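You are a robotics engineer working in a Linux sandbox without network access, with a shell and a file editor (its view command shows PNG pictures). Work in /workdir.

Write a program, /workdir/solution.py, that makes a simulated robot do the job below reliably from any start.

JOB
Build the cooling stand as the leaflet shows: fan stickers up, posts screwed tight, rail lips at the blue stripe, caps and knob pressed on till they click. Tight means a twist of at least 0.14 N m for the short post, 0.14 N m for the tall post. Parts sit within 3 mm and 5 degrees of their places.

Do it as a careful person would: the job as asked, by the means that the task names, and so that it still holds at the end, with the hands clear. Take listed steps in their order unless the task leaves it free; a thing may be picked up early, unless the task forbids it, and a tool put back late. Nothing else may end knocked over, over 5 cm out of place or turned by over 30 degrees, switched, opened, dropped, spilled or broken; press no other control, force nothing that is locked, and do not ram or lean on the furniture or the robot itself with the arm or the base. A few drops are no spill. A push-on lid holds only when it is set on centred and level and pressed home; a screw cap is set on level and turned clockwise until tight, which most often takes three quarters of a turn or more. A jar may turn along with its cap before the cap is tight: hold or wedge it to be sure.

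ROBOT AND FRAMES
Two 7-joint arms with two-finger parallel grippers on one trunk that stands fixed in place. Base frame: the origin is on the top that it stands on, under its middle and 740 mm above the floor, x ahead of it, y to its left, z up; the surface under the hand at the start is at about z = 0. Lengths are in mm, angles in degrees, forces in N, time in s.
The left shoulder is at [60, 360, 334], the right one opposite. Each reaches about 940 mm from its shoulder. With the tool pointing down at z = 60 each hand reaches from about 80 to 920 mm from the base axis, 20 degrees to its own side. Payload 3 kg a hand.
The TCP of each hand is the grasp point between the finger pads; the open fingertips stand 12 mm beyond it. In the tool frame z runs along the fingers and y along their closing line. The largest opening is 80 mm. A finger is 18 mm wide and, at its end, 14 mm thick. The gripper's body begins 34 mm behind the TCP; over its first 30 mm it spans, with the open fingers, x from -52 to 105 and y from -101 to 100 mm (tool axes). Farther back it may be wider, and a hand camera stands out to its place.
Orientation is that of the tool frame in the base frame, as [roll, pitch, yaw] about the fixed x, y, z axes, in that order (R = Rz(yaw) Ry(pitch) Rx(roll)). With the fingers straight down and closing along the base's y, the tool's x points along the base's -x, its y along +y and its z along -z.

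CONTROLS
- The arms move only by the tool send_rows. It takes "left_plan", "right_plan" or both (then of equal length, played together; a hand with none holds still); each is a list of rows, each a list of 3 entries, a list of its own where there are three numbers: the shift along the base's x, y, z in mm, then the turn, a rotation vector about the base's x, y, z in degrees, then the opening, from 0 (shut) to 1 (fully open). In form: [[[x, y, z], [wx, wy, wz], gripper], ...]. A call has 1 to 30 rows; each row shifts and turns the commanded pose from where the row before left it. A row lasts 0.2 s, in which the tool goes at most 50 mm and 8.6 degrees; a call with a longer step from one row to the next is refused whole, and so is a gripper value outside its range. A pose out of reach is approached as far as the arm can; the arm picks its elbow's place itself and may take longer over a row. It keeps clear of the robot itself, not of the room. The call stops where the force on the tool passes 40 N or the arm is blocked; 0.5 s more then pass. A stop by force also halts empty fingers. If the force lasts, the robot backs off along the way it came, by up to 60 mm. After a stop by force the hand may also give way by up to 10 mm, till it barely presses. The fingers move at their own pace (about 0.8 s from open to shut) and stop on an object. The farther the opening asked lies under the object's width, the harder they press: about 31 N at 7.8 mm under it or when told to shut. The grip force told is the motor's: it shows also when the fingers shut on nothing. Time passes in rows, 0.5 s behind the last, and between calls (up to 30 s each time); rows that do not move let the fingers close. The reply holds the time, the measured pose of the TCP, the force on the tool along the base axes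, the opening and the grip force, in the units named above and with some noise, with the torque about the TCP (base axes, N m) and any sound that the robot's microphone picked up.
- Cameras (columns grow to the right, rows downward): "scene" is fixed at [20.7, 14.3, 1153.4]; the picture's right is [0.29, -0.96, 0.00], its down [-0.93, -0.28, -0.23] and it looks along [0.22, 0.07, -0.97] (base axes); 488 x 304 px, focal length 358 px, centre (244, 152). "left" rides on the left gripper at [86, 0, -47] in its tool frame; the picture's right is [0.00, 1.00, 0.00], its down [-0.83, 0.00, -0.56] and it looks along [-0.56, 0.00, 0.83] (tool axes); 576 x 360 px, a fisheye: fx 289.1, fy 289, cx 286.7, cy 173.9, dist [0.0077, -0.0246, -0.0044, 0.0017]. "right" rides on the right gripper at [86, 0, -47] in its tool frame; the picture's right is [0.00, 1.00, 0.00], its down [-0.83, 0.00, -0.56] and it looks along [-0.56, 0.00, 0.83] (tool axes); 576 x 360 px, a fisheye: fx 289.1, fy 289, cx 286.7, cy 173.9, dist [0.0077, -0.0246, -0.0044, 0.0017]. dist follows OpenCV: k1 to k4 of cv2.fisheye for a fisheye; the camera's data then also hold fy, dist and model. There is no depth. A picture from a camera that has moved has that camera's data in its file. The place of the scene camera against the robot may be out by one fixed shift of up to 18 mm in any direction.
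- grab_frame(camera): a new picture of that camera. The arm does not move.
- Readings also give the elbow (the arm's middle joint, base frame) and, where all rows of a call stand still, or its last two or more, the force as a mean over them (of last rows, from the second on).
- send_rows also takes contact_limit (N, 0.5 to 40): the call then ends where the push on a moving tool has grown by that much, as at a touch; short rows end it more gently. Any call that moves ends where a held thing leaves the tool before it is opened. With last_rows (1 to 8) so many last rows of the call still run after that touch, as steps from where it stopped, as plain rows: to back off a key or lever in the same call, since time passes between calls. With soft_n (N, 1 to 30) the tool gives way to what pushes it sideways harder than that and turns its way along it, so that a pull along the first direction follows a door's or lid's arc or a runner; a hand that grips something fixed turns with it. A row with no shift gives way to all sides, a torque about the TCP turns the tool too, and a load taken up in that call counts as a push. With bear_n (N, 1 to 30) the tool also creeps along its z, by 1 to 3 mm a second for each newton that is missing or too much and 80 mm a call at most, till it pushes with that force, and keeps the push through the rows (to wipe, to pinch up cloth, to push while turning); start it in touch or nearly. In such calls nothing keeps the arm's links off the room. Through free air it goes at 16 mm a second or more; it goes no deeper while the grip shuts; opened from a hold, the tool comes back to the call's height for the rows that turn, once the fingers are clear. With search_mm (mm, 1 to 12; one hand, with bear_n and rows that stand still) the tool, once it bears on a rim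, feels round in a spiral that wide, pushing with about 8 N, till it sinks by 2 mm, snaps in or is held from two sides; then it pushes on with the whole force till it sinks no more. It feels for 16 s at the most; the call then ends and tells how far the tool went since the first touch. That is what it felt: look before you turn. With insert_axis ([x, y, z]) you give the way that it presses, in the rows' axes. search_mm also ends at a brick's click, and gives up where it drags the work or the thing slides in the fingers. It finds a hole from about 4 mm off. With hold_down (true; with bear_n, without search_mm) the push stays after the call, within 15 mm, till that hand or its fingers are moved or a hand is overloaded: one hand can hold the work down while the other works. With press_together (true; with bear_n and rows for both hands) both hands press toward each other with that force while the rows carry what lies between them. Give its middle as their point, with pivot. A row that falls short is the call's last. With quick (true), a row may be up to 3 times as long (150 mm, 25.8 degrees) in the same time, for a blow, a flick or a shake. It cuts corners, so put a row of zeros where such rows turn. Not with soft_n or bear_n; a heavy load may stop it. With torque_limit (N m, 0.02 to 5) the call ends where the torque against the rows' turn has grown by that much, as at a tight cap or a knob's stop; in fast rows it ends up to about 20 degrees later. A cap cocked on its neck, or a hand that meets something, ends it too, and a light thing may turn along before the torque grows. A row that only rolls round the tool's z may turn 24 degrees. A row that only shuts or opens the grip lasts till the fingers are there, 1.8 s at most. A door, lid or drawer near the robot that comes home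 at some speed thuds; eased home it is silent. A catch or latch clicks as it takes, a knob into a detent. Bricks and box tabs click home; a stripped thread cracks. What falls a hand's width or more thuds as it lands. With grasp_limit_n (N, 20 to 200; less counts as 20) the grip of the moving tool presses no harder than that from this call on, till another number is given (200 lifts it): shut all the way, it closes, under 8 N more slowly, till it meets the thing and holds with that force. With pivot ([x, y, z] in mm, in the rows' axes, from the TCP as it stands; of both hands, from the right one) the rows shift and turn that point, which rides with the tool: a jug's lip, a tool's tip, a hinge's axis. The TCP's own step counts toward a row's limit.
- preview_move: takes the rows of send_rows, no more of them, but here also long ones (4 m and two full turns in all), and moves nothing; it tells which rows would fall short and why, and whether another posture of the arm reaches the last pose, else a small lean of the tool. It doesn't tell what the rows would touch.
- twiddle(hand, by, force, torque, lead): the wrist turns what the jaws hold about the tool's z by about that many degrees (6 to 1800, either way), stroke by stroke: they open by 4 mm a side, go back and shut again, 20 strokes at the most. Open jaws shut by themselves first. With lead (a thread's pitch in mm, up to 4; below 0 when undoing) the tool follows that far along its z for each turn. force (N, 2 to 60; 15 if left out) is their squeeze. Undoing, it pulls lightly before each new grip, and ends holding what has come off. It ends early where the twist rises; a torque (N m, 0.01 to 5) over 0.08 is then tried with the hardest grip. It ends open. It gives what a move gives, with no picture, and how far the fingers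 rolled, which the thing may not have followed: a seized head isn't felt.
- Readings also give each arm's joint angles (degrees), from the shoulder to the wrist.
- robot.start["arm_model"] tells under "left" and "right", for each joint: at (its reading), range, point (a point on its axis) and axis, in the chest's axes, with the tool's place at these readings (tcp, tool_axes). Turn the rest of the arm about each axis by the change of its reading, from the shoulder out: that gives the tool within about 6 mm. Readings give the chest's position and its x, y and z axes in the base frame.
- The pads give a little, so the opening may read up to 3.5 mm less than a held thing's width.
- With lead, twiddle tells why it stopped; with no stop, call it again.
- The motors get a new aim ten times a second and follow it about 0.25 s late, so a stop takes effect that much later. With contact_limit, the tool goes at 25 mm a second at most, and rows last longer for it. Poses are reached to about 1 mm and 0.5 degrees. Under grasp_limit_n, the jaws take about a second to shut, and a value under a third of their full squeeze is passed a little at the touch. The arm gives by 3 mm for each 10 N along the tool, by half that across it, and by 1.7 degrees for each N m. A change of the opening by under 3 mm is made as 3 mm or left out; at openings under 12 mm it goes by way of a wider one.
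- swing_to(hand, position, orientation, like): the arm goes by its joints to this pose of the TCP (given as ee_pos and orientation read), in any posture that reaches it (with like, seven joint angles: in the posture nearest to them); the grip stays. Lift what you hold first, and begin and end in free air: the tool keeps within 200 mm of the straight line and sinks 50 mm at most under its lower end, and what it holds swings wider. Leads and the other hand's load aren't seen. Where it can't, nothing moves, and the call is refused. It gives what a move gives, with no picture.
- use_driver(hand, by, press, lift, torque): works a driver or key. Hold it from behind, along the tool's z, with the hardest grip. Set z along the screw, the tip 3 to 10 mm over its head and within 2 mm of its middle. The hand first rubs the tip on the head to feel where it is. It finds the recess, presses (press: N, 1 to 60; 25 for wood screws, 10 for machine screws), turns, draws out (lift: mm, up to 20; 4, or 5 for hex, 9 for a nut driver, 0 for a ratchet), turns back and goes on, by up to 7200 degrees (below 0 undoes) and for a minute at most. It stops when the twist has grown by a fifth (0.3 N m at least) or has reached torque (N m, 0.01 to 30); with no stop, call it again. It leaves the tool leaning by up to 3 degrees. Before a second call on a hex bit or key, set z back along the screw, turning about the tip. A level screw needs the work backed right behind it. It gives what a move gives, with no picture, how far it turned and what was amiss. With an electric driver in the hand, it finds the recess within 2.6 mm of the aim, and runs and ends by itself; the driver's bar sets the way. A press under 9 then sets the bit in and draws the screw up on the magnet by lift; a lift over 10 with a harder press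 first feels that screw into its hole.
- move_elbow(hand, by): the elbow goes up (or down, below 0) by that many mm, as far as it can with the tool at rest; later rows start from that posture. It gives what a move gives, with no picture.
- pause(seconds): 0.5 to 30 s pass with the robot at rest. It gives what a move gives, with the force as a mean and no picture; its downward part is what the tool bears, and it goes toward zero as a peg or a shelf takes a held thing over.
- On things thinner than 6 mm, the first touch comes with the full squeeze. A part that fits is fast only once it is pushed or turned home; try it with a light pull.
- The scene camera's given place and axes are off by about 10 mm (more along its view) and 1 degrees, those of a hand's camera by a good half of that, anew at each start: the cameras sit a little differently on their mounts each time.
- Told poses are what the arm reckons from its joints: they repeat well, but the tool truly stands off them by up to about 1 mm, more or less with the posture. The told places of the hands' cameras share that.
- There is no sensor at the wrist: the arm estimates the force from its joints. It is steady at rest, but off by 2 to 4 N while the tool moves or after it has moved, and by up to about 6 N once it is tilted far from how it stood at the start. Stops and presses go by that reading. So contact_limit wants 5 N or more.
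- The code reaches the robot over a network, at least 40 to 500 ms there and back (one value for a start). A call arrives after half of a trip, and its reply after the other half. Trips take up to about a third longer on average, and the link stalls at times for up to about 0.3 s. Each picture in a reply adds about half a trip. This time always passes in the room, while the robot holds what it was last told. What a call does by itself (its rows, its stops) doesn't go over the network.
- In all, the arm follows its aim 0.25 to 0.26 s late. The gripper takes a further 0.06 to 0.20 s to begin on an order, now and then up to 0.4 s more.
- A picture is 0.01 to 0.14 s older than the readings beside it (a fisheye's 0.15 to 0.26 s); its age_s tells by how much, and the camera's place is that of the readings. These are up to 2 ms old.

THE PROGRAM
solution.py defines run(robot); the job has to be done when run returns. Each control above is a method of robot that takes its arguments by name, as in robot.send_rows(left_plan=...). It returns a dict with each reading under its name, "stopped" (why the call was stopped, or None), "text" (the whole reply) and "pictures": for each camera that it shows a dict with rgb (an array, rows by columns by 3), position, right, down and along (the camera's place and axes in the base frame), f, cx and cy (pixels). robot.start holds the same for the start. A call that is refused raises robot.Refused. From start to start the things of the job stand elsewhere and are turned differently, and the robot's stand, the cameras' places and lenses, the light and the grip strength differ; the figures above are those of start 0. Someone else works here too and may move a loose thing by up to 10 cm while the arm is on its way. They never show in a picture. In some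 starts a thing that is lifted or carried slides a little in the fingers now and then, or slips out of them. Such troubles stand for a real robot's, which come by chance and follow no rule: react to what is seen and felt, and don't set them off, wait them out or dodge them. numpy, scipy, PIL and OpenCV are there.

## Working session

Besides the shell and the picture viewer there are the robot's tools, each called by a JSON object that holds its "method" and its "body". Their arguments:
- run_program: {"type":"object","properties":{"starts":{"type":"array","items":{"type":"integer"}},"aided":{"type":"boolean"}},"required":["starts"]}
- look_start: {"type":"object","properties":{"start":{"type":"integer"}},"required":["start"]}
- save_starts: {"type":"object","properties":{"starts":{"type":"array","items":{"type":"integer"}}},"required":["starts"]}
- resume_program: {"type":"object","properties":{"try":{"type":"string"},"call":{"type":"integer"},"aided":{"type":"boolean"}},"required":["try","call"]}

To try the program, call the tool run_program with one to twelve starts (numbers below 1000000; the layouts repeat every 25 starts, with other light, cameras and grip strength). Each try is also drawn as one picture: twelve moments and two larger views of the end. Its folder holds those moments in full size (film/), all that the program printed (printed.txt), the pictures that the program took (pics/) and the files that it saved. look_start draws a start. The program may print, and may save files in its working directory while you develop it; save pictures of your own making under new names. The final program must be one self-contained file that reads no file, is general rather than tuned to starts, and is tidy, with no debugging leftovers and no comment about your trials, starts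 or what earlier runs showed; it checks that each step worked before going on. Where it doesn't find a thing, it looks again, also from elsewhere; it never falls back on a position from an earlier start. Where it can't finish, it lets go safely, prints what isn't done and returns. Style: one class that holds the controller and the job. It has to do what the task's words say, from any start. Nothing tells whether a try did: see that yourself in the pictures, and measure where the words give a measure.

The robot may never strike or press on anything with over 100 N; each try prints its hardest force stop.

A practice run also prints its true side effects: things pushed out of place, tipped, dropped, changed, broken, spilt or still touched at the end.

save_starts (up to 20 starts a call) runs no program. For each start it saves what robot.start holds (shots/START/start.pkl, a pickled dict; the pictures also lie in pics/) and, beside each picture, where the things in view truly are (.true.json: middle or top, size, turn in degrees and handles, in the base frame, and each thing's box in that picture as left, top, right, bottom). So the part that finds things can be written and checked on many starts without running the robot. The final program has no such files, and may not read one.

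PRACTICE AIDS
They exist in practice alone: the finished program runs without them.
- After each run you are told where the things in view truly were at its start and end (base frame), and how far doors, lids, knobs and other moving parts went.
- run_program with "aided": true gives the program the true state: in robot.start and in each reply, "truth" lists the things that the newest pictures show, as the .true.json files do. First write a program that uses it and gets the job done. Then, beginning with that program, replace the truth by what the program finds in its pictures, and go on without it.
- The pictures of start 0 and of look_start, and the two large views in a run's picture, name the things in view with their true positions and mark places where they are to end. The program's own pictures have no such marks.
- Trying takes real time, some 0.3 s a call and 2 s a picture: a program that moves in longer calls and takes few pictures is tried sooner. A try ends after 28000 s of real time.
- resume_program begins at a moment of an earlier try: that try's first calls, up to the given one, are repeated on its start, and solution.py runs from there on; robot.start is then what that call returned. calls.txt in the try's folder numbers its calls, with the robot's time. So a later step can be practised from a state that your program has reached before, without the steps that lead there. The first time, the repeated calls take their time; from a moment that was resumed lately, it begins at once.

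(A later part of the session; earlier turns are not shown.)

```bash
cd /workdir && cat src/d_motion.py
```

```text
class Trouble(Exception):
    """A step could not be carried out."""


class StandBuilder:
    """Drives both arms, keeps track of where things are, and builds the stand."""

    def __init__(self, robot):
        self.robot = robot
        self.now = dict(robot.start)
        self.limits = np.array(robot.start['arm_model']['right']['range'])
        self.jaws = dict.fromkeys(HANDS, 1.0)
        self.held = dict.fromkeys(HANDS)
        self.free_air = dict.fromkeys(HANDS, 0.0)       # the height from which each hand last came straight down
        self.lens, self.mount, self.tint = {}, {}, {}   # each camera's told place in its hand, its error, its table tint
        self.plate = self.leaflet = None
        self.edges = -540, 540
        self.seats = seats()
        self.parts, self.clutter = [], []
        self.lost = []                                  # where parts were last seen that have to be looked for
        self.surveys, self.surveyed = 0, False
        self.clicked = False
        self.stances = {}
        self.shunned, self.taken_spots = [], []

    # ------------------------------------------------------------------------------------------ readings and rows

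    def pose(self, hand):
        roll, pitch, yaw = self.now[hand + '_orientation']
        return frame(self.now[hand + '_ee_pos'], yaw, pitch, roll)

    def joints(self, hand):
        return np.array(self.now[hand + '_joint angles'])

    def opening(self, hand):
        return self.now[hand + '_gripper_width']

    def note(self, reply):
        """Takes in the robot's reply to a move. Tells whether the move ran to its end."""
        self.now = reply
        self.clicked |= 'snap' in reply['text'].partition('heard')[2].partition('\n')[0]
        for hand, part in self.held.items():
            if part and (self.opening(hand) < part.width - 6 or 'left the tool' in reply['text']):
                self.held[hand], part.pose = None, self.pose(hand) @ part.grasp
                self.lose(part, f'slipped out of the {hand} hand')
        return not reply['stopped'] and 'out of reach' not in reply['text']

    def lose(self, part, why):
        """Gives up the present step, since the part has to be looked for."""
        self.forget(part)
        raise Trouble(f'the {part.kind} {why}')

    def forget(self, part):
        self.parts = [other for other in self.parts if other is not part]
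        self.lost.append(Record(kind=part.kind, spot=middle(part.model, part.pose)))
        for seat in self.seats:
            if seat.part is part:
                seat.part, seat.done = None, False

    def plan(self, hand, rows):
        return {hand + '_plan': [[shift.tolist(), spin.tolist(), self.jaws[hand]] for shift, spin in rows]}

    def send(self, hand, rows, **options):
        """Plays rows of (shift, spin). Tells whether nothing stopped them."""
        return all(self.note(self.robot.send_rows(**self.plan(hand, rows[i:i + 30]), **options))
                   for i in range(0, len(rows), 30))

    def rows_to(self, hand, goal, step):
        shift, spin = difference(self.pose(hand), goal)
        count = int(max(1, np.ceil(norm(shift) / step), np.ceil(norm(spin) / 8)))
        return [(shift / count, spin / count)] * count

    def glide(self, hand, goal, tries=1):
        """Goes straight to a pose through free air, and corrects while the measured pose is off."""
        for _ in range(tries):
            if not self.send(hand, self.rows_to(hand, goal, 20) + STILL):
                raise Trouble(f'the {hand} hand was held up')
            if norm((goal - self.pose(hand))[:2, 3]) < 0.45:
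                return

    def lower(self, hand, goal, step):
        """Feels its way down to a pose. Gives the height by which the hand stays above it."""
        for _ in range(3):
            before = self.pose(hand)[2, 3]
            if self.send(hand, self.rows_to(hand, goal, step) + STILL, contact_limit=10):
                break
            if before - self.pose(hand)[2, 3] < 1.5:
                break
        return self.pose(hand)[2, 3] - goal[2, 3]

    def rise(self, hand):
        """Draws the hand back up into free air."""
        pose, way = self.pose(hand), raised if self.held[hand] else backed
        height, self.free_air[hand] = self.free_air[hand] - pose[2, 3], 0
        if height > 5:
            self.send(hand, self.rows_to(hand, way(pose, height), 15) + STILL)

    def allows(self, hand, rows):
        """Whether the robot can play the rows in full."""
        return 'fall short' not in self.robot.preview_move(**self.plan(hand, rows))['text']

    def grip(self, hand, width):
        self.jaws[hand] = float(np.clip(width / 80, 0, 1))
        self.send(hand, STILL)

    # ------------------------------------------------------------------------------------------ keeping clear

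    def room(self):
        """The walls and the leaflet. Until the leaflet is found, the whole back of the table counts as taken."""
        walls = [box(3000, 200, 0, 2000, 0, self.edges[0] - 135), box(200, 3000, 0, 2000, 890)]
        if self.leaflet is not None:
            return walls + placed(LEAFLET_BULK, self.leaflet)
        return walls + [solid for y in (-400, 0, 400) for solid in placed(LEAFLET_BULK, frame((470, y, 0), -90))]

    def things(self, without=()):
        """The plate and the parts that are not in a hand."""
        solids = [solid for part in self.parts if not any(part is other for other in (*without, *self.held.values()))
                  for solid in placed(part.model.solids, part.pose)]
        if self.plate is not None:
            solids += placed(MODELS['plate'].solids + PLATE_PARTS, self.plate)
        return solids + self.clutter

    def arm_gap(self, hand, links, other_joints):
        """How far the arm's links stay from the room, from the robot and from the things on the table."""
        points = arm_points(links)
        far = ARM_LINKS >= 3
        heights = points[..., 2] - ARM_RADII
        gaps = [(distance(self.room() + CAMERA_STAND + ARM_BASE[OTHER[hand]], points) - ARM_RADII).min(-1),
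                (distance(ARM_BASE[hand], points[:, far]) - ARM_RADII[far]).min(-1), heights.min(-1) - 30,
                (distance([BASE_COLUMNS[hand == 'left']], points) - ARM_RADII).min(-1) - 22,
                sphere_gap(points, ARM_RADII, *arm_spheres(OTHER[hand], other_joints)) - 10]
        if heights.min() < 140:
            gaps.append((distance(self.things(), points[:, far]) - ARM_RADII[far]).min(-1))
        return np.minimum.reduce(gaps)

    def self_gap(self, links, shape):
        """How far the wrist, the hand and its load stay from the shoulder and the upper arm."""
        points = arm_points(links)
        outer = np.concatenate([points[:, -5:], on_link(links[-1], shape)], axis=1)
        inner = ARM_LINKS <= 1
        gaps = norm(outer[:, :, None] - points[:, None, inner], axis=-1) - ARM_RADII[inner]
        return (gaps.min(2) - np.r_[ARM_RADII[-5:] + (22, 22, 0, 0, 0), shape[:, 3]]).min(1) - 8

    def hand_gap(self, hand, points, radii, other_joints, without=()):
        """How far spheres on the hand stay from everything but the table."""
        fixed = self.room() + CAMERA_STAND + ARM_BASE['left'] + ARM_BASE['right']
        return np.minimum.reduce([(distance(self.things(without), points) - radii).min(-1),
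                                  (distance(fixed, points) - radii).min(-1) - 4,
                                  (distance(BASE_COLUMNS, points) - np.where(radii > 4, radii + 28, 0)).min(-1),
                                  sphere_gap(points, radii, *arm_spheres(OTHER[hand], other_joints)) - 10])

    def strain(self, hand, joints):
        """What speaks against each posture: joints near their ends, an elbow swung out, a singular arm, little room."""
        links = arm_frames(hand, joints)
        gap = np.minimum(self.arm_gap(hand, links, parked(OTHER[hand], links[-1][0][0])),
                         self.self_gap(links, HAND_BODY[-7:]))
        spare = np.minimum(joints - self.limits[:, 0], self.limits[:, 1] - joints)
        jacobian = np.stack([np.c_[np.cross(axes[..., 2], links[-1][0] - origin) / 300, axes[..., 2]]
                             for origin, axes in links[:7]], axis=1)
        weakest = np.linalg.svd(jacobian, compute_uv=False)[:, -1]
        cost = ((np.maximum(25 - spare, 0) / 12) ** 2).sum(1) + (0.15 / weakest) ** 2 + (joints[:, 2] / 70) ** 2 \
            + (joints[:, 4] / 130) ** 2 + (np.maximum(45 - gap, 0) / 25) ** 2
        return np.where(gap > 5, cost, np.inf)

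    def reach(self, hand, poses):
        """The cost of a straight run through the poses, and the postures in which it best begins and ends."""
        first = track = cost = None
        for pose in poses:
            joints = postures(hand, pose, self.limits)
            if not len(joints):
                return np.inf, None
            strain = self.strain(hand, joints)
            if first is None:
                first, track, cost = joints, joints, strain
                continue
            jumps = cdist(track, joints)
            nearest = jumps.argmin(1)
            track, cost = joints[nearest], np.maximum(cost, strain[nearest]) + (jumps.min(1) / 50) ** 4
        best = (cost + norm(first - self.joints(hand), axis=1) / (50 if self.held[hand] else 500)).argmin()
        return (cost[best], np.array([first[best], track[best]])) if cost[best] < 25 else (np.inf, None)

    def way_gaps(self, hand, joints, other=None):
        """The least gap of arm, hand and load in each of the postures."""
        shape = np.vstack([HAND_BODY, finger_points(self.opening(hand))[::3]])
        part = self.held[hand]
        if part is not None:
            edge = part.model.edges[:, 0]
            load = carry(part.grasp, edge[np.linspace(0, len(edge) - 1, 60).astype(int)])
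            shape = np.vstack([shape, np.c_[load, np.full(len(load), 2)]])
        links = arm_frames(hand, joints)
        points, other = on_link(links[-1], shape), self.joints(OTHER[hand]) if other is None else other
        return np.minimum.reduce([self.arm_gap(hand, links, other) + 10, self.self_gap(links, shape) + 10,
                                  self.hand_gap(hand, points, shape[:, 3], other),
                                  (points[..., 2] - shape[:, 3]).min(1) - 10])

    def way_is_clear(self, hand, start, end):
        """Whether a swing of all joints from one posture to another keeps clear; near its ends it may be as tight."""
        joints = np.linspace(start, end, int(np.abs(end - start).max() / 4) + 3)
        gaps, share = self.way_gaps(hand, joints), np.linspace(0, 1, len(joints))
        wanted = np.minimum(22, np.minimum(gaps[0] + 60 * share, gaps[-1] + 60 * (1 - share)) - 6)
        return bool((gaps >= np.maximum(wanted, min(gaps[0], gaps[-1], 2) - 1)).all())

    def stops(self, hand, start, goal):
        """Postures that a way may pass through: over its ends and its line, drawn back, and scattered between."""
        ends, wishes = [tool_pose(hand, start), tool_pose(hand, goal)], []
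        for pose, joints in zip(ends, (start, goal)):
            outward = (pose[:3, 3] - SHOULDER * (MIRROR if hand == 'left' else 1)) * [1, 1, 0]
            shifts = [out * outward / norm(outward) + [0, 0, up]
                      for out, up in ((0, 35), (0, 70), (0, 180), (60, 40), (130, 130), (-110, 110))]
            wishes += [(nudged(pose, shift), joints) for shift in shifts]
        shift, spin = difference(*ends)
        for share, out, up in itertools.product((0.25, 0.5, 0.75), (0, 90), (15, 50)):
            wishes.append((nudged(ends[0], share * shift + [out, 0, up], share * spin), start + share * (goal - start)))
        options = [(postures(hand, pose, self.limits), joints) for pose, joints in wishes]
        stops = [found[norm(found - joints, axis=1).argmin()] for found, joints in options if len(found)]
        drawn = [np.r_[np.clip(mix[0] + mix[2], -20, 50), HOME[1:6], mix[6]] for mix in np.linspace(start, goal, 3)]
        drawn += [np.r_[end[0], np.clip(end[1], -60, -10), end[2], 125, end[4], 80, end[6]] for end in (start, goal)]
        stops += drawn + [(stop + end) / 2 for stop in drawn for end in (start, goal)]
        yield stops
        chance = np.random.default_rng(0)
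        scattered = np.array(stops)[chance.integers(len(stops), size=80)] + chance.normal(0, 20, (80, 7))
        yield stops + list(np.clip(scattered, self.limits[:, 0] + 6, self.limits[:, 1] - 6))

    def route(self, hand, goal):
        """Postures that lead to the goal by clear swings, or None. A part is carried low where there is a choice."""
        start = self.joints(hand)
        if not self.held[hand] and self.way_is_clear(hand, start, goal):
            return [goal]
        wanted = np.clip(self.way_gaps(hand, np.array([start, goal])).min(), 12, 25)
        for stops in self.stops(hand, start, goal):
            stops = np.vstack([start, goal, np.array(stops)[self.way_gaps(hand, np.array(stops)) >= wanted]])
            queue, done = [(0.0, 0.0, [0])], set()
            while queue:
                _, length, way = heapq.heappop(queue)
                if way[-1] in done or (len(way) > 1 and not self.way_is_clear(hand, *stops[way[-2:]])):
                    continue
                if way[-1] == 1:
                    return stops[way[1:]]
                done.add(way[-1])
                peaks = arm_frames(hand, np.linspace(stops[way[-1]], stops, 5))[-1][0][..., 2].max(0)
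                lengths = length + 15 + norm(stops - stops[way[-1]], axis=1) * (np.maximum(peaks / 130, 1) ** 2
                                                                                if self.held[hand] else 1)
                for i in set(range(len(stops))) - done:
                    heapq.heappush(queue, (lengths[i] + 1.3 * norm(stops[i] - goal) + 15 * (i != 1), lengths[i], way + [i]))
        return None

    def swing(self, hand, goal, splits=3):
        """Swings to a posture; in halves where the tool would stray, or where the robot would choose another posture."""
        start, pose = self.joints(hand), tool_pose(hand, goal)
        links = arm_frames(hand, np.linspace(start, goal, 13))
        elbow, wrist, tcp = links[3][0], links[5][0], links[-1][0]
        stray = norm(tcp - np.linspace(tcp[0], tcp[-1], 13), axis=1).max()
        sinks = tcp[:, 2].min() < min(tcp[0, 2], tcp[-1, 2]) - 30 or elbow[-1, 2] < min(elbow[0, 2] - 40, wrist[-1, 2] + 30)
        if not splits or (stray < 130 and not sinks):
            angles = Rotation.from_matrix(pose[:3, :3]).as_euler('xyz', degrees=True)
            try:
                reply = self.robot.swing_to(hand=hand, position=pose[:3, 3].tolist(), orientation=angles.tolist(),
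                                            like=goal.tolist())
            except self.robot.Refused:
                if not splits:
                    return self.glide(hand, pose)
            else:
                if not self.note(reply) or norm(arm_frames(hand, self.joints(hand))[3][0] - elbow[-1]) > 70:
                    raise Trouble(f'the {hand} arm did not reach its posture')
                return
        self.swing(hand, (start + goal) / 2, splits - 1)
        self.swing(hand, goal, splits - 1)

    def follow(self, hand, goal):
        way = self.route(hand, goal)
        if way is None:
            raise Trouble(f'the {hand} arm finds no clear way')
        for stop in way:
            self.swing(hand, stop)

    def make_way(self, hand, track, later=()):
        """Parks the other arm so that it leaves room for some postures, and if it can for later ones as well."""
        def room(rest, postures):
            return min(sphere_gap(*arm_spheres(hand, joints), *arm_spheres(other, rest)) for joints in postures)

        other, both = OTHER[hand], [*track, *later]
        rests = [parked(other, tool_pose(hand, joints)[:3, 3]) for joints in both]
        enough = min(room(rests[0], track) - 2, 50)
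        rests = [self.joints(other)] * bool(self.pose(other)[2, 3] > 450) + rests
        rest = max((rest for rest in rests if room(rest, track) > enough), key=lambda rest: min(room(rest, both), 50))
        if np.abs(self.joints(other) - rest).max() > 4:
            if self.route(other, rest) is None:
                self.follow(hand, np.r_[WAITING, self.joints(hand)[6]])
            self.follow(other, rest)

    def travel(self, hand, track, later=()):
        """Takes the other arm out of the way, then swings to the first of some postures."""
        self.make_way(hand, track, later)
        self.follow(hand, track[0])

    def visit(self, hand, poses):
        """Travels to the easiest of the poses. Tells whether one could be reached."""
        options = [self.reach(hand, [pose]) for pose in poses]
        for _, track in sorted((option for option in options if option[1] is not None), key=lambda o: o[0]):
            if self.way_gaps(hand, track, parked(OTHER[hand], tool_pose(hand, track[0])[:3, 3]))[0] > 15:
                try:
                    self.travel(hand, track)
                    return True
                except Trouble:
                    continue
        return False
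```

```bash
cd /workdir && cat src/e_seeing.py src/f_planning.py
```

```text
    # ------------------------------------------------------------------------------------------ finding things

    def look(self, hand):
        """A picture from a hand's camera at rest, with the camera's pose and what stands in its way."""
        self.send(hand, STILL)
        picture = self.robot.grab_frame(camera=hand)['pictures'][hand]
        told = frame(picture['position'])
        told[:3, :3] = np.array([picture['right'], picture['down'], picture['along']]).T
        tool = told @ inv(self.lens.setdefault(hand, inv(self.pose(hand)) @ told))
        blockers = placed(finger_solids(self.opening(hand)), tool) + CAMERA_STAND + ARM_BASE['left'] + ARM_BASE['right']
        for arm in HANDS:
            points = arm_points(arm_frames(arm, self.joints(arm)))
            blockers += [rod(2 * r, z - r, z + r, x, y) for (x, y, z), r in zip(points, ARM_RADII) if z < told[2, 3]]
        blockers += placed([box(150, 206, -110, 12, 30)], self.pose(OTHER[hand]))
        view = Record(rgb=picture['rgb'].astype(np.float32), focal=np.array([picture['f'], picture['fy']]),
                      centre=np.array([picture['cx'], picture['cy']]), dist=list(picture['dist']), told=told,
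                      camera=told @ self.mount.get(hand, np.eye(4)), tool=tool, blockers=blockers)
        if hand not in self.tint:
            self.tint[hand] = table_tint(view)
        view.colours, view.gradients = colour_maps(view.rgb, self.tint[hand]), gradients(view.rgb)
        return view

    def look_at(self, hand, target, yaws, tilt, away):
        """A list with one picture of the target, or with none if the arm cannot get there."""
        return [self.look(hand)] if self.visit(hand, [viewpoint(target, yaw, tilt, away) for yaw in yaws]) else []

    def find_plate(self, views):
        """The plate is a grey slab with table round it and a blue stripe along one side."""
        colours, plate = top_view(views, PLATE_TOP), MODELS['plate']
        seated = [solid for seat in self.seats if seat.part for solid in placed(seat.part.model.solids, seat.pose)]

        def match(pose):
            inside = stencil(plate.solids, pose)
            rim = stencil(plate.solids, pose, 24) - stencil(plate.solids, pose, 6)
            stripe = stencil([box(200, 14, 0, 1, 0, -89)], pose)
            return (mean_under(colours['green'], rim) + mean_under(colours['grey'] + colours['black'], inside)
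                    + 0.5 * mean_under(colours['blue'], stripe))

        score, pose = best_places([frame(yaw=yaw) for yaw in range(0, 360, 4)], match, 1, 0)[0]
        if score < 1.3:
            raise Trouble('the plate was not found')
        return max((fit_pose(views, plate, way, (4, 4, 0, 0, 0, 1.5), blockers=placed(seated, way))
                    for way in (pose, pose @ frame(yaw=180))), key=lambda fit: fit.share).pose

    def calibrate(self, hand, views):
        """Works out how the hand's camera really sits on its mount, from pictures of the plate from several sides."""
        plate, spread = MODELS['plate'], np.array([10, 10, 0, 0, 0, 3, 6, 6, 8, 1, 1, 1.0])
        start, side = self.find_plate(views), 1 if hand == 'right' else -1
        self.place_plate(start)
        for yaw, tilt, away in ((0, 0, 230), (60, 25, 260), (120, 0, 230), (180, 0, 230), (-60, 0, 230)):
            views = views + self.look_at(hand, carry(start, (0, 0, PLATE_TOP)), side * yaw + np.array([0, -20, 20]),
                                         tilt, away)
        marks = []
        for view in views:
            fit = fit_pose([view], plate, start, (12, 12, 6, 0.5, 0.5, 1.5))
            if fit.share > 0.45 and fit.count > 250:
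                points = seen_edges(view, view.camera, plate, fit.pose, ())[::10, 0]
                marks.append((view, points, project(view, carry(inv(view.camera) @ fit.pose, points))))

        def scene(x, view):
            return altered(view.told, x[6:]), altered(start, x[:6])

        def misses(x):
            return np.concatenate([(project(view, carry(np.linalg.solve(*scene(x * spread, view)), points))
                                    - pixels).ravel() for view, points, pixels in marks] + [x])

        rough = least_squares(misses, 0 * spread, loss='cauchy', f_scale=2).x * spread
        fit = fit_edges(views, plate, lambda x, view: scene(rough + x, view), spread, reaches=(5, 4, 3, 2, 2))
        if fit.share < 0.55 or fit.doubt[6:9].max() > 1:
            raise Trouble(f'the {hand} camera could not be calibrated')
        self.mount[hand] = altered(np.eye(4), (rough + fit.x)[6:])
        for view in views:
            view.camera = view.told @ self.mount[hand]
        return views

    def place_plate(self, pose):
        """Notes where the plate is; what is seated on it goes with it."""
        self.plate = pose
        for seat in self.seats:
            if seat.part:
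                seat.part.pose = pose @ seat.end

    def find_furniture(self, views):
        """The leaflet's front edge, and the wall just beyond the table's right edge."""
        green = top_view(views, 0)['green']

        def match(pose):
            front, sheet = stencil([box(420, 24, 0, 1, 0, -14)], pose), stencil([box(420, 40, 0, 1, 0, 22)], pose)
            sides = stencil([box(26, 30, 0, 1, x, 10) for x in (-226, 226)], pose)
            return (mean_under(green, front) + mean_under(green, sides)) / 2 - mean_under(green, sheet)

        score, pose = best_places([frame(yaw=yaw) for yaw in range(-134, -45, 2)], match, 1, 0)[0]
        if score > 0.6:
            self.leaflet = pose
        table = MAP_CORNER[1] + MAP_STEP * np.flatnonzero(green[130:260].mean(0) > 0.6)
        self.edges = min(table[0], -540), max(table[-1], 540)

    def floor_under(self, spot):
        """The height of whatever a loose part would lie on there."""
        solids = self.things([part for part in self.parts if not part.seated])
        return max([0.0] + [pose[2, 3] + half[2] for pose, half, is_round in solids if half[0] > 14
                            and distance([(pose, half, is_round)], np.array([[*spot[:2], pose[2, 3]]]))[0] < 0])

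    def guesses(self, kind, colours, count):
        """Poses in which a part of this kind would explain a patch of colour that no known part explains."""
        model = MODELS[kind]
        known = [solid for part in self.parts if set(part.model.colours) & set(model.colours)
                 for solid in placed(part.model.solids, part.pose)]
        known += placed([box(440, 400, 0, 1, 0, 200)], self.leaflet) if self.leaflet is not None else []
        known += placed(MODELS['plate'].solids, self.plate) if 'grey' in model.colours else []
        table = box(820, self.edges[1] - self.edges[0], 0, 1, 340, np.mean(self.edges))
        colour = sum(colours[name] for name in model.colours) * cover([table]) * (1 - cover(known, 3))

        def match(pose):
            rim = stencil(model.solids, pose, 8) - stencil(model.solids, pose, 2)
            return mean_under(colour, stencil(model.solids, pose)) - mean_under(colour + colours['black'] / 4, rim)

        for poses in resting_poses(kind):
            for score, pose in best_places(poses, match, count, model.size.min() + 4):
                centre = middle(model, pose)
                for floor in {self.floor_under(centre), 12 * (kind == 'guard')} if score > 0.2 else ():
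                    yield resting(model, pose, floor)
                    if len(model.solids) > 1 and not (model.round and upright(pose)):
                        yield resting(model, altered(pose, (0, 0, 0, 0, 0, 180), frame(centre)), floor)

    def missing(self, kind):
        return sum(seat.kind == kind for seat in self.seats) - sum(part.kind == kind for part in self.parts)

    def find_parts(self, views):
        """Finds the parts that are not known, large ones first, so that small ones are not seen in them."""
        colours = top_view(views, 12)
        for kind in ('lipped rail', 'plain rail', 'fan', 'guard', 'tall post', 'short post', 'knob', 'cap'):
            model, wanted = MODELS[kind], self.missing(kind)
            fits = []
            for pose in self.guesses(kind, colours, wanted + 2) if wanted else ():
                near = sorted((view for view in views if in_sight(view, carry(pose, model.body))[1].mean() > 0.3),
                              key=lambda view: norm((view.camera - pose)[:3, 3]))[:4]
                fits.append(fit_pose(near, model, pose, planar(model, pose, 3), blockers=self.things()))
            for fit in sorted(fits, key=lambda fit: -fit.score):
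                others = [solid for part in self.parts for solid in placed(part.model.solids, part.pose)]
                if wanted and fit.score > 0.25 and distance(others, carry(fit.pose, model.body)).min() > 0:
                    self.parts.append(Record(kind=kind, model=model, pose=fit.pose, seated=False))
                    wanted -= 1
        raised_guards = [part.pose[:3, 3] for part in self.parts if part.kind == 'guard' and 6 < part.pose[2, 3] < 18]
        if len(raised_guards) > 1 and not self.clutter:
            one, other = max(itertools.combinations(raised_guards, 2), key=lambda pair: norm(pair[0] - pair[1]))
            self.clutter = placed([box(norm(one - other) + 110, 34, -12, 0)], frame((one + other) / 2, heading(one - other)))

    def survey(self):
        """Looks over the whole table with both hands and finds the plate, the furniture and the loose parts."""
        views, shift = [], SURVEY_SHIFTS[self.surveys % len(SURVEY_SHIFTS)]
        self.surveys += 1
        for hand in HANDS:
            self.grip(hand, 80)
            own = [view for spot in SURVEY[hand] for view in self.look_at(hand, (*np.add(spot, shift), 0), [0], 34, 420)]
            views += own if hand in self.mount else self.calibrate(hand, own)
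        self.place_plate(self.find_plate(views))
        self.find_furniture(views)
        self.find_parts(views)
        self.surveyed = True

    def look_round(self, spot):
        """Close pictures of a spot from above and from several sides."""
        views, sides = [], [(0, 34, 250), (0, -5, 220), (100, 0, 220), (180, 0, 220), (-100, 0, 220)]
        target = (*spot[:2], self.floor_under(spot) + 10)
        for hand in sorted(HANDS, key=lambda hand: self.pose(hand)[2, 3]):
            if len(views) < 4:
                self.grip(hand, 80)
                for side in list(sides):
                    yaw, tilt, away = side
                    own = self.look_at(hand, target, yaw + np.array([0, -30, 30]), tilt, away)
                    views, sides = views + own, [other for other in sides if not own or other != side]
        return views

    def seek(self, lost):
        """Looks closely for a part round the spot where it was last seen."""
        self.find_parts(self.look_round(lost.spot))

    # ------------------------------------------------------------------------------------------ choosing moves

    def stance(self, hand, part, pose, grip, lift=HOVER):
        """The cost of coming straight down to a grip on the part at a pose, and the postures above it and at it."""
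        tool, width = pose @ grip, round(span(part.model, grip))
        key = (hand, id(part), width, lift, (np.round(tool, 1) + 0).tobytes())
        if key not in self.stances:
            shape = np.vstack([HAND_BODY, finger_points(min(width + 2 * FINGER_ROOM, 80))])
            points = np.array([carry(backed(tool, height), shape[:, :3]) for height in (0, 15, 35, lift)])
            gap = self.hand_gap(hand, points, shape[:, 3], parked(OTHER[hand], tool[:3, 3]), [part]).min()
            shunned = any(hand == other and max(map(norm, difference(bad, tool))) < 17 for other, bad in self.shunned)
            self.stances[key] = np.inf, None
            if gap > 0.3 and (points[0, :, 2] > np.minimum(shape[:, 3], 14)).all() and not shunned:
                cost, track = self.reach(hand, [backed(tool, lift), tool])
                self.stances[key] = cost + (max(8 - gap, 0) / 3) ** 2, track
        return self.stances[key]

    def takes(self, part, pose, tilts):
        """The ways to take hold of the part at a pose, easiest first; tilts are pairs for taking and setting down."""
        options = []
        for (before, after), hand in itertools.product(tilts, HANDS):
            for grip in grips(part.model, pose, before, after):
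                cost, track = self.stance(hand, part, pose, grip)
                if cost < np.inf:
                    options.append(Record(part=part, hand=hand, grip=grip, tilts=(before, after), cost=cost, start=track[0]))
        return sorted(options, key=lambda option: option.cost)

    def move_of(self, take, cost, track, end=None, rest=None):
        """A take that leads to an end pose on the plate or to a pose on the table."""
        cost += take.cost + (norm(track[0] - take.start) / 40 if cost < np.inf else 0)
        return Record(**{**vars(take), 'cost': cost, 'track': track, 'end': end, 'rest': rest})

    def seat_stance(self, part, seat, hand, grip, end):
        """The stance for seating the part at an end pose. A post needs room for a stroke as well."""
        cost, track = self.stance(hand, part, end, grip, seat.lift)
        if seat.screwed and cost < np.inf:
            room = [self.stance(hand, part, end @ frame(yaw=-angle), grip, seat.lift)[0] for angle in STROKE]
            cost += np.sum(np.cumsum(np.array(room) > 12) > 0) if room[1] < np.inf else np.inf
        return cost, track

    def seat_grip(self, part, seat):
        """The easiest grip on the part in its seat, with the least tilts of the hand that will do."""
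        end = self.plate @ seat.pose
        for tilts in TILTS:
            options = [Record(cost=self.seat_stance(part, seat, hand, grip, end)[0], hand=hand, grip=grip, tilts=tilts)
                       for tilt in tilts for grip in grips(part.model, end, tilt, tilt) for hand in HANDS]
            options = [option for option in options if option.cost < 20]
            if options:
                return min(options, key=lambda option: option.cost)
        self.shunned = []
        raise Trouble(f'no hand reaches the place of the {seat.kind}')

    def to_seat(self, takes, seat):
        """The easiest move that brings the part to the seat with one of the takes, or None."""
        best = Record(cost=np.inf)
        for take in takes:
            for angle in take.part.model.turns if take.cost < best.cost else ():
                end = seat.pose @ frame(yaw=angle)
                move = self.move_of(take, *self.seat_stance(take.part, seat, take.hand, take.grip, self.plate @ end), end)
                best = min(best, move, key=lambda option: option.cost)
        return best if best.cost < np.inf else None

    def free_spots(self, part, toward):
        """Spots on the table for setting a part down: roomy, easy to reach and on the way toward a place."""
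        here = middle(part.model, part.pose)[:2]
        grid = np.array([here] + list(itertools.product(range(170, 620, 30), range(-510, 511, 30))))
        points = np.c_[grid, np.full(len(grid), 10)]
        room = distance(self.things([part]) + self.room() + CAMERA_STAND, points)
        cost = (norm(grid - here, axis=1) + norm(grid - toward[:2], axis=1) + 3 * np.maximum(110 - room, 0)
                + 4 * np.maximum(230 - distance(BASE_COLUMNS, points), 0))
        spots = []
        for i in np.argsort(cost):
            if room[i] > 35 and all(norm(grid[i] - spot) > 70 for spot in spots + self.taken_spots):
                spots.append(grid[i])
        return spots[:14]

    def to_table(self, part, takes, toward, helps=None):
        """The easiest move with one of the takes that sets the part down in a pose that helps, or None."""
        takes = list({(take.hand, take.tilts): take for take in takes[::-1]}.values())
        around = self.things([part]) + self.room()
        for spot in self.free_spots(part, toward) if takes else ():
            moves = []
            for take, yaw in itertools.product(takes, range(0, 360, 30)):
                rest = resting(part.model, tool_frame((*spot, 0), yaw, take.tilts[1]) @ inv(take.grip))
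                if distance(around, carry(rest, part.model.edges[::5, 0])).min() > 20:
                    stance = self.stance(take.hand, part, release_pose(rest, take.grip), take.grip)
                    moves.append(self.move_of(take, *stance, rest=rest))
            for move in sorted(moves, key=lambda move: move.cost)[:12]:
                if move.cost < 40 and (helps is None or helps(settled(part.model, move.rest))):
                    return move
        return None

    def moves(self, seat):
        """Moves that bring a part nearer to the seat, best first: straight there, turned over, or to a better spot."""
        def stands(part, pose):
            return upright(settled(part.model, pose))

        def direct(part, pose):
            return stands(part, pose) and self.to_seat(self.takes(part, pose, [(tilt, tilt) for tilt in tilts]), seat)

        there, level = (self.plate @ seat.pose)[:3, 3], [[(tilt, tilt) for tilt in group] for group in TILTS]
        loose = [part for part in self.parts if not part.seated]
        parts = sorted((part for part in loose if part.kind == seat.kind),
                       key=lambda part: (not stands(part, part.pose), norm(part.pose[:3, 3] - there)))
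        tilts = self.seat_grip(parts[0], seat).tilts
        for part in parts:
            yield direct(part, part.pose)
        for part in parts:
            def ready(pose):
                return direct(part, pose) if upright(pose) else self.to_table(part, self.takes(part, pose, FLIPS), there)

            flips = [] if stands(part, part.pose) else [(FLIPS, ready), (FLIPS, None)]
            for pairs, helps in flips + [(pairs, ready) for pairs in level]:
                yield self.to_table(part, self.takes(part, part.pose, pairs), there, helps)
        for part, pairs in itertools.product(parts, level):
            yield self.to_table(part, self.takes(part, part.pose, pairs), there,
                                lambda pose: norm((pose - part.pose)[:3, 3]) > 100)
        for part in parts:
            for other in sorted(loose, key=lambda other: distance(placed(other.model.solids, other.pose),
                                                                  middle(part.model, part.pose)[None])[0])[1:5]:
                for pairs in level if self.frees(part, other, raised(other.pose, 2000)) else ():
                    yield self.to_table(other, self.takes(other, other.pose, pairs), other.pose[:3, 3],
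                                        lambda pose: self.frees(part, other, pose))

    def frees(self, part, other, pose):
        """Whether the part could be taken if another one lay at a pose."""
        was, other.pose, self.stances = other.pose, pose, {}
        free = any(self.takes(part, part.pose, [(tilt, tilt) for tilt in tilts]) for tilts in TILTS)
        other.pose, self.stances = was, {}
        return free

    def next_move(self, seat):
        self.stances = {}
        move = next(filter(None, self.moves(seat)), None)
        if move is None:
            self.shunned, self.taken_spots = [], []
            self.lose(next(part for part in self.parts if part.kind == seat.kind and not part.seated), 'cannot be taken')
        return move

    def onward(self, hand, seat):
        """Another move for the part in a hand, when the last one has failed, or None."""
        self.stances, part = {}, self.held[hand]
        part.failures += 1
        take = Record(**{**vars(part.move), 'cost': 0, 'start': self.joints(hand)})
        move = seat and take.rest is None and part.failures < 3 and self.to_seat([take], seat)
        for after in take.tilts[::-1] if part.failures < 8 else ():
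            take.tilts = take.tilts[0], after
            move = move or self.to_table(part, [take], self.pose(hand)[:3, 3])
        return move or None
```

```bash
cd /workdir && cat src/g_handling.py src/h_job.py; cat dev/dbg.py dev/mk.sh dev/ed.py
```

```text
    # ------------------------------------------------------------------------------------------ handling parts

    def come_over(self, hand, tool, lift=HOVER, later=()):
        """Travels to the posture from which the hand comes straight down to a pose."""
        track = self.reach(hand, [backed(tool, lift), tool])[1]
        try:
            if track is None:
                raise Trouble(f'the {hand} hand does not reach its place')
            self.travel(hand, track, later)
            if not self.allows(hand, self.rows_to(hand, tool, 10)):
                raise Trouble(f'the {hand} hand cannot come down')
        except Trouble:
            self.shunned.append((hand, tool))
            raise
        self.free_air[hand] = self.pose(hand)[2, 3]

    def reach_round(self, hand, tool):
        """Comes down to a pose with the fingers round a part. Tells whether nothing was in the way."""
        self.glide(hand, backed(tool, self.pose(hand)[2, 3] - tool[2, 3]))
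        return self.lower(hand, backed(tool, 3), 4) < 2 and self.lower(hand, tool, 1.5) < 2

    def shut_on(self, hand, part, grip):
        self.grip(hand, 0)
        if abs(self.opening(hand) + 1 - span(part.model, grip)) > 3:
            self.lose(part, 'is not between the fingers')

    def pick_up(self, move):
        hand, part, grip = move.hand, move.part, move.grip
        self.grip(hand, span(part.model, grip) + 2 * FINGER_ROOM)
        self.come_over(hand, part.pose @ grip, later=move.track)
        fit = fit_pose([self.look(hand)], part.model, part.pose, planar(part.model, part.pose, 3),
                       blockers=self.things([part]))
        if fit.score < 0.25:
            self.lose(part, 'is no longer where it was')
        part.pose = fit.pose
        if not self.reach_round(hand, part.pose @ grip):
            self.shunned.append((hand, part.pose @ grip))
            self.lose(part, 'could not be reached round')
        self.shut_on(hand, part, grip)
        part.grasp, part.width = inv(self.pose(hand)) @ part.pose, self.opening(hand)
        part.grasp[1, 3] = inv(grip)[1, 3]
        self.held[hand], part.move, part.failures = part, move, 0
        self.rise(hand)

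    def find_in_hand(self, hand, view):
        """Measures how the held part sits in the fingers, for it may have slid. Tells whether it was seen there."""
        part, fits = self.held[hand], []
        for slide in (0, 5, 10):
            pose = raised(view.tool @ part.grasp, -slide)
            pivot = nudged(view.tool, middle(part.model, pose) - view.tool[:3, 3])
            fits.append(fit_pose([view], part.model, pose, (2.5, 0.5, 2.5, 0.4, 3, 0.4), pivot))
            if fits[0].share > 0.75:
                break
        fit = max(fits, key=lambda fit: fit.share)
        if fit.share > 0.5:
            part.grasp = inv(view.tool) @ fit.pose
        return fit.share > 0.5

    def find_seat(self, seat, view, load=()):
        """Finds the plate afresh in a close picture, and gives its pose as it appears round the seat."""
        pivot = frame(carry(self.plate, (*seat.pose[:2, 3], PLATE_TOP)))
        others = [solid for part in self.parts if part.seated for solid in placed(part.model.solids, part.pose)]
        fit = fit_pose([view], MODELS['plate'], self.plate, (2, 2, 0.7, 0.05, 0.05, 0.6), pivot, others + list(load))
        if fit.share < 0.45:
            self.surveyed = False
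            raise Trouble('the plate is no longer where it was')
        self.place_plate(frame((*fit.pose[:2, 3], 0), heading(fit.pose[:, 0])))
        return fit.pose

    def let_go(self, hand):
        """Opens the fingers a little and draws the hand up."""
        self.held[hand] = None
        if not self.jaws[hand]:
            self.grip(hand, self.opening(hand) + 1 + 2 * FINGER_ROOM)
        self.rise(hand)

    def set_down(self, move):
        """Sets the held part down on the table. How it came to rest has to be seen afterwards."""
        hand, part = move.hand, move.part
        self.come_over(hand, release_pose(move.rest, move.grip) @ move.grip)
        seen = self.find_in_hand(hand, self.look(hand))
        tool = release_pose(move.rest, inv(part.grasp)) @ inv(part.grasp)
        self.glide(hand, raised(tool, self.pose(hand)[2, 3] - tool[2, 3]))
        above = self.lower(hand, raised(tool, 6), 4 if seen else 2) + 6
        if (above if above > 8 else self.lower(hand, raised(tool, -0.7), 1.2)) > (5 if seen else 25):
            self.taken_spots.append(move.rest[:2, 3])
            raise Trouble(f'something is in the way of setting the {part.kind} down')
        part.pose = settled(part.model, move.rest)
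        self.forget(part)
        self.let_go(hand)

    def thread_on(self, move, seat):
        """Lowers the held part onto its pins, stud or pegs."""
        hand, part = move.hand, move.part
        self.come_over(hand, self.plate @ move.end @ move.grip, seat.lift)
        view = self.look(hand)
        if not self.find_in_hand(hand, view):
            raise Trouble(f'the {part.kind} is out of place in the fingers')
        home = self.find_seat(seat, view, placed(part.model.solids, view.tool @ part.grasp)) @ move.end @ inv(part.grasp)
        self.glide(hand, raised(home, seat.lift))
        if self.lower(hand, raised(home, seat.depth + 2.5), 4) > 3:
            raise Trouble(f'the {part.kind} met something over its place')
        self.glide(hand, raised(home, seat.depth + 2), 3)
        self.clicked = False
        if self.lower(hand, raised(home, -1), 1.3) - 1 > seat.proud:
            self.send(hand, STILL * 10, bear_n=28 if seat.pressed else 10, search_mm=4, insert_axis=DOWN)
            below = raised(self.pose(hand), home[2, 3] - 1 - self.pose(hand)[2, 3])
            if not self.clicked and self.lower(hand, below, 1.3) - 1 > seat.proud:
                raise Trouble(f'the {part.kind} would not go onto its place')
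        self.occupy(seat, part, move.end)

    def occupy(self, seat, part, end):
        part.pose, part.seated, seat.part, seat.end = self.plate @ end, True, part, end
        seat.done = not seat.pressed and not seat.screwed

    def check_seat(self, hand, seat, proud):
        """Looks whether the part sits in its seat, no higher than given."""
        view, part = self.look(hand), seat.part
        pose = self.find_seat(seat, view) @ inv(self.plate) @ part.pose
        fit = fit_pose([view], part.model, pose, (1, 1, 2, 0.5, 0.5, 0.5), blockers=self.things([part]))
        if fit.share < 0.35 or norm(fit.x[:2]) > 3 or fit.x[2] > proud:
            self.lose(part, 'is not in its place')

    def seat_part(self, move, seat):
        """Puts the held part in its seat; presses a cap or the knob home, and starts a post on its thread."""
        hand, part = move.hand, move.part
        self.thread_on(move, seat)
        if seat.pressed:
            seat.done = self.press(hand)
        if seat.screwed:
            axis = frame((self.pose(hand) @ part.grasp)[:3, 3])
            self.stroke(hand, axis, self.turning_room(hand, part, axis, -1, 60))
        self.let_go(hand)
        self.check_seat(hand, seat, seat.proud + 1)

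    def press(self, hand):
        """Presses straight down till a click is heard."""
        for force in (24, 30):
            if not self.clicked:
                self.send(hand, STILL * 8, bear_n=force, insert_axis=DOWN)
        return self.clicked

    def press_home(self, seat):
        """Presses a cap or the knob with the shut fingertips."""
        part, take = seat.part, self.seat_grip(seat.part, seat)
        grip = raised(take.grip, part.model.size[2] + 12 - take.grip[2, 3])
        self.grip(take.hand, 0)
        self.come_over(take.hand, self.plate @ seat.pose @ grip)
        tool = self.find_seat(seat, self.look(take.hand)) @ seat.pose @ grip
        self.clicked = False
        self.lower(take.hand, raised(tool, 14), 4)
        self.lower(take.hand, raised(tool, -2), 1.3)
        seat.done = self.press(take.hand)
        self.rise(take.hand)
        self.check_seat(take.hand, seat, seat.proud)

    def turning_room(self, hand, part, axis, side, most):
        """How far the hand can turn round a post's axis, in one direction."""
        tool, joints, angle = self.pose(hand), self.joints(hand), 0
        shape = np.vstack([HAND_BODY, finger_points(part.model.size[0] + 2 * FINGER_ROOM)])
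        while angle < most:
            pose = altered(tool, (0, 0, 0, 0, 0, side * (angle + 15)), axis)
            options = postures(hand, pose, self.limits)
            if not len(options):
                break
            nearest = options[norm(options - joints, axis=1).argmin()]
            gap = self.hand_gap(hand, carry(pose, shape[:, :3])[None], shape[:, 3], self.joints(OTHER[hand]), [part])
            if norm(nearest - joints) > 45 or gap[0] < 1 or self.strain(hand, nearest[None])[0] > 14:
                break
            joints, angle = nearest, angle + 15
        while angle and not self.allows(hand, self.rows_round(hand, axis, side * angle)):
            angle -= 15
        return angle

    def rows_round(self, hand, axis, angle, goal=None):
        """Rows that turn the hand round an axis, and that end at a goal if one is given."""
        poses = [altered(self.pose(hand), (0, 0, 0, 0, 0, part), axis)
                 for part in np.linspace(0, angle, int(np.ceil(abs(angle) / 7.5)) + 1)]
        poses += [] if goal is None else [goal]
        return [difference(*pair) for pair in zip(poses, poses[1:])] + STILL

    def stroke(self, hand, axis, angle):
        """Turns the post in the fingers clockwise, opens them, and gives the twist that it bore at the end."""
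        if not self.send(hand, self.rows_round(hand, axis, -angle), torque_limit=0.25):
            self.send(hand, self.rows_round(hand, axis, -4))
        loaded, self.held[hand] = self.now[hand + '_torque'][2], None
        self.grip(hand, self.opening(hand) + 1 + 2 * FINGER_ROOM)
        return loaded - self.now[hand + '_torque'][2]

    def screw_tight(self, seat):
        """Turns a post that stands on its stud, stroke by stroke, till several in a row have met the twist asked."""
        part, take = seat.part, self.seat_grip(seat.part, seat)
        hand, grip = take.hand, raised(take.grip, 2)
        self.grip(hand, part.model.size[0] + 2 * FINGER_ROOM)
        self.come_over(hand, self.plate @ seat.pose @ grip, seat.lift)
        axis = self.find_seat(seat, self.look(hand)) @ seat.pose
        if not self.reach_round(hand, axis @ grip):
            self.lose(part, 'could not be reached round')
        ahead = self.turning_room(hand, part, axis, -1, 120)
        behind = self.turning_room(hand, part, axis, 1, 120 - ahead)
        if ahead + behind < 15:
            self.shunned.append((hand, axis @ grip))
            raise Trouble(f'there is no room to turn the {part.kind}')
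        start, twists, turned = altered(axis, (0, 0, 0, 0, 0, behind)) @ grip, [0.0] * 8, 0
        while not seat.done and turned < 2400 and len(twists) < 150:
            back = difference(self.pose(hand), start)[1][2]
            self.send(hand, self.rows_round(hand, axis, back, start))
            self.shut_on(hand, part, grip)
            twists.append(self.stroke(hand, axis, ahead + behind))
            turned += back
            seat.done = (min(twists[-3:]) > TIGHT and np.mean(twists[-3:]) > TIGHT + 0.04) or np.mean(twists[-8:]) > TIGHT
        self.let_go(hand)
        self.check_seat(hand, seat, 2)

    # ------------------------------------------------------------------------------------------ the job

    def holder(self):
        return next((hand for hand in HANDS if self.held[hand]), None)

    def deliver(self, move, seat):
        if move.rest is None:
            self.seat_part(move, seat)
        else:
            self.set_down(move)

    def put_down(self, hand):
        """Lowers the held part onto whatever is below it, and lets go."""
        part, pose = self.held[hand], self.pose(hand)
        self.free_air[hand] = pose[2, 3]
        self.lower(hand, raised(pose, headroom(tilt_of(pose)) - pose[2, 3]), 3)
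        part.pose = self.pose(hand) @ part.grasp
        self.forget(part)
        self.let_go(hand)

    def advance(self, seat):
        """Does the one thing that is needed next for a seat."""
        hand = self.holder()
        if hand:
            move = self.onward(hand, seat if self.surveyed else None)
            return self.deliver(move, seat) if move else self.put_down(hand)
        if self.lost and self.surveyed:
            return self.seek(self.lost.pop(0))
        if not self.surveyed or not (seat.part or any(part.kind == seat.kind and not part.seated for part in self.parts)):
            return self.survey()
        if seat.part:
            return self.screw_tight(seat) if seat.screwed else self.press_home(seat)
        move = self.next_move(seat)
        self.pick_up(move)
        self.deliver(move, seat)

    def back_off(self):
        """After a trouble, lifts what is held and not yet seated, and lets go of anything else."""
        for hand in HANDS:
            if self.held[hand] and not self.held[hand].seated:
                self.rise(hand)
            else:
                self.let_go(hand)

    def attempt(self, action, *arguments):
        """Tells whether an action went without trouble."""
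        try:
            action(*arguments)
        except (Trouble, self.robot.Refused) as trouble:
            print(trouble)
            return False
        return True

    def build(self):
        """Works through the seats in the leaflet's order, and at the end takes the hands clear."""
        for seat in self.seats:
            self.shunned = []
            for _ in range(STEPS):
                if not seat.done and not self.attempt(self.advance, seat):
                    self.attempt(self.back_off) or self.attempt(self.back_off)
            if not seat.done:
                break
        if self.holder():
            self.attempt(self.put_down, self.holder())
        for hand in HANDS:
            self.attempt(self.follow, hand, parked(hand, np.array([600, 0])))
        left = [seat.kind for seat in self.seats if not seat.done]
        print('Not done: ' + ', '.join(left) if left else 'The stand is built.')


def run(robot):
    StandBuilder(robot).build()


import pickle, time, traceback, sys
np.set_printoptions(suppress=True,precision=1,linewidth=190)
LOG=open('debug.log','w')
def log(*a): print(*a,file=LOG,flush=True)
class Logger:
    def __init__(s,robot): s.robot=robot; s.start=robot.start; s.Refused=robot.Refused; s.n=0; s.last=None
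    def __getattr__(s,name):
        def call(**k):
            s.n+=1; d={a:(b if not a.endswith('plan') else (len(b),np.sum([x[0] for x in b],0).round(1).tolist(),np.sum([x[1] for x in b],0).round(1).tolist(),round(b[-1][2],2))) for a,b in k.items()}
            d={a:np.round(b).astype(int).tolist() if isinstance(b,list) else b for a,b in d.items()}
            head=f"  #{s.n} {name} {' '.join(f'{a[:6]}={b}' for a,b in d.items())}"
            try: r=getattr(s.robot,name)(**k)
            except s.Refused as e: log(head,'REFUSED',e); raise
            h=k.get('hand') or ('left' if 'left_plan' in k else 'right')
            if name=='grab_frame': s.last=r
            if h+'_ee_pos' in r:
                extra=[l for l in r['text'].split('\n') if not l.startswith(('stops so far','hardest press','left_','right_','chest','t:','left joints','right joints','head'))]
                log(head,f"-> t{r['t']} {r[h+'_ee_pos']} {r[h+'_orientation']} F{r[h+'_contact_force']} T{r[h+'_torque'][2]} w{r[h+'_gripper_width']} g{r[h+'_grip_force']} q{np.round(r[h+'_joint angles']).astype(int).tolist()} {' | '.join(extra)}")
            else: log(head, r['text'][:300] if 'fall short' in r.get('text','') else '')
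            return r
        return call
_fit=fit_pose
KIND={id(m):k for k,m in MODELS.items()}
FITS=[]; VIEWS=[]; SEEKS=[]
def fit_pose(views,model,pose,spread,pivot=None,blockers=()):
    f=_fit(views,model,pose,spread,pivot,blockers); who=sys._getframe(1).f_code.co_name
    if who in ('pick_up','find_in_hand','find_seat','check_seat'):
        log(f' fit {who} {KIND[id(model)]} v{views[0].n} x{f.x} d{f.doubt[:3]} share {f.share:.2f} n{f.count} fill {f.filled:.2f}')
        FITS.append((who,[v.n for v in views],KIND[id(model)],pose,spread,pivot,list(blockers),f.pose))
    return f
def brief(p): return (p.kind,middle(p.model,p.pose).round().astype(int).tolist(),p.pose[2,:3].round(2).tolist() if p.pose[2,2]<.999 else 'up')+(('SEATED',) if p.seated else ())
class Dbg(StandBuilder):
    def look(s,hand):
        v=super().look(hand); v.n=len(VIEWS); v.hand=hand; v.truth=s.robot.last.get('truth'); log(f' view {v.n}')
        d={k:x for k,x in vars(v).items() if k not in ('colours','gradients')}; d['rgb']=cv2.imencode('.png',d['rgb'].astype(np.uint8))[1]; VIEWS.append(d)
        return v
    def state(s): return dict(plate=s.plate,leaflet=s.leaflet,edges=s.edges,clutter=list(s.clutter),parts=[(p.kind,p.pose,p.seated) for p in s.parts],seats=[next((i for i,p in enumerate(s.parts) if p is t.part),None) for t in s.seats])
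    def survey(s):
        old=list(s.parts); rec=dict(s.state(),kind=None,first=len(VIEWS),call=s.robot.n); super().survey(); SEEKS.append(dict(rec,last=len(VIEWS),found=s.state()))
        log(f'SURVEY #{s.robot.n} plate',s.plate[:2,3],round(heading(s.plate[:,0]),1),[brief(p) for p in s.parts if not any(p is o for o in old)] if old else f'{len(s.parts)} parts, leaflet {s.leaflet is not None}')
    def seek(s,lost):
        old=list(s.parts); rec=dict(s.state(),kind=lost.kind,spot=lost.spot,first=len(VIEWS),call=s.robot.n); t0=time.process_time(); super().seek(lost); SEEKS.append(dict(rec,last=len(VIEWS),found=s.state()))
        log(f'SEEK {len(SEEKS)-1} #{s.robot.n} v{rec["first"]}-{len(VIEWS)-1} {time.process_time()-t0:.0f}s',lost.kind,lost.spot.round(),[brief(p) for p in s.parts if not any(p is o for o in old)])
    def show(s,tag,m,seat):
        if m: log(f'{tag} #{s.robot.n} {m.part.kind} at',middle(m.part.model,m.part.pose).round(),m.hand[0],f'cost {m.cost:.0f} tilts {m.tilts}','seat' if m.rest is None else 'table',seat.pose[:3,3] if m.rest is None else m.rest[:3,3].round())
        return m
    def next_move(s,seat): return s.show('MOVE',super().next_move(seat),seat)
    def onward(s,h,seat): return s.show('ONWARD',super().onward(h,seat),seat)
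    def stroke(s,h,axis,angle):
        t=super().stroke(h,axis,angle); log(f' stroke {angle} twist {t:.2f}'); return t
    def attempt(s,action,*a):
        try: action(*a); return True
        except (Trouble,s.robot.Refused) as e: log(f'TROUBLE #{s.robot.n} v{len(VIEWS)-1}',e)
        except Exception as e: log(f'TROUBLE BUG #{s.robot.n}',traceback.format_exc())
        return False
    def finish(s,t0):
        log('END',s.now['t'],f'{time.time()-t0:.0f}s real {time.process_time():.0f}s cpu',s.robot.n,'calls','left:',[t.kind for t in s.seats if not t.done])
        pickle.dump(dict(views=VIEWS,fits=FITS,seeks=SEEKS,tint=s.tint,mount=s.mount,start={k:v for k,v in s.robot.start.items() if k!='pictures'}),open('dump.pkl','wb'))
BUILDER=Dbg
def run(robot):
    s=BUILDER(Logger(robot)); t0=time.time()
    try: s.build()
    finally: s.finish(t0)
#!/bin/bash
cd /workdir; cat src/*.py "$@" > solution.py; cat src/*.py > dev/sol.py; python3 -m py_compile solution.py
import glob
def F(f): return glob.glob(f'/workdir/src/{f}_*.py')[0] if len(f)==1 else f
def sub(f,a,b,n=1):
    f=F(f); s=open(f).read(); assert s.count(a)>=1,(f,a); open(f,'w').write(s.replace(a,b,n))
def cut(f,a,b,new):
    f=F(f); s=open(f).read(); i=s.index(a); j=s.index(b,i) if b else len(s); open(f,'w').write(s[:i]+new+s[j:])
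```

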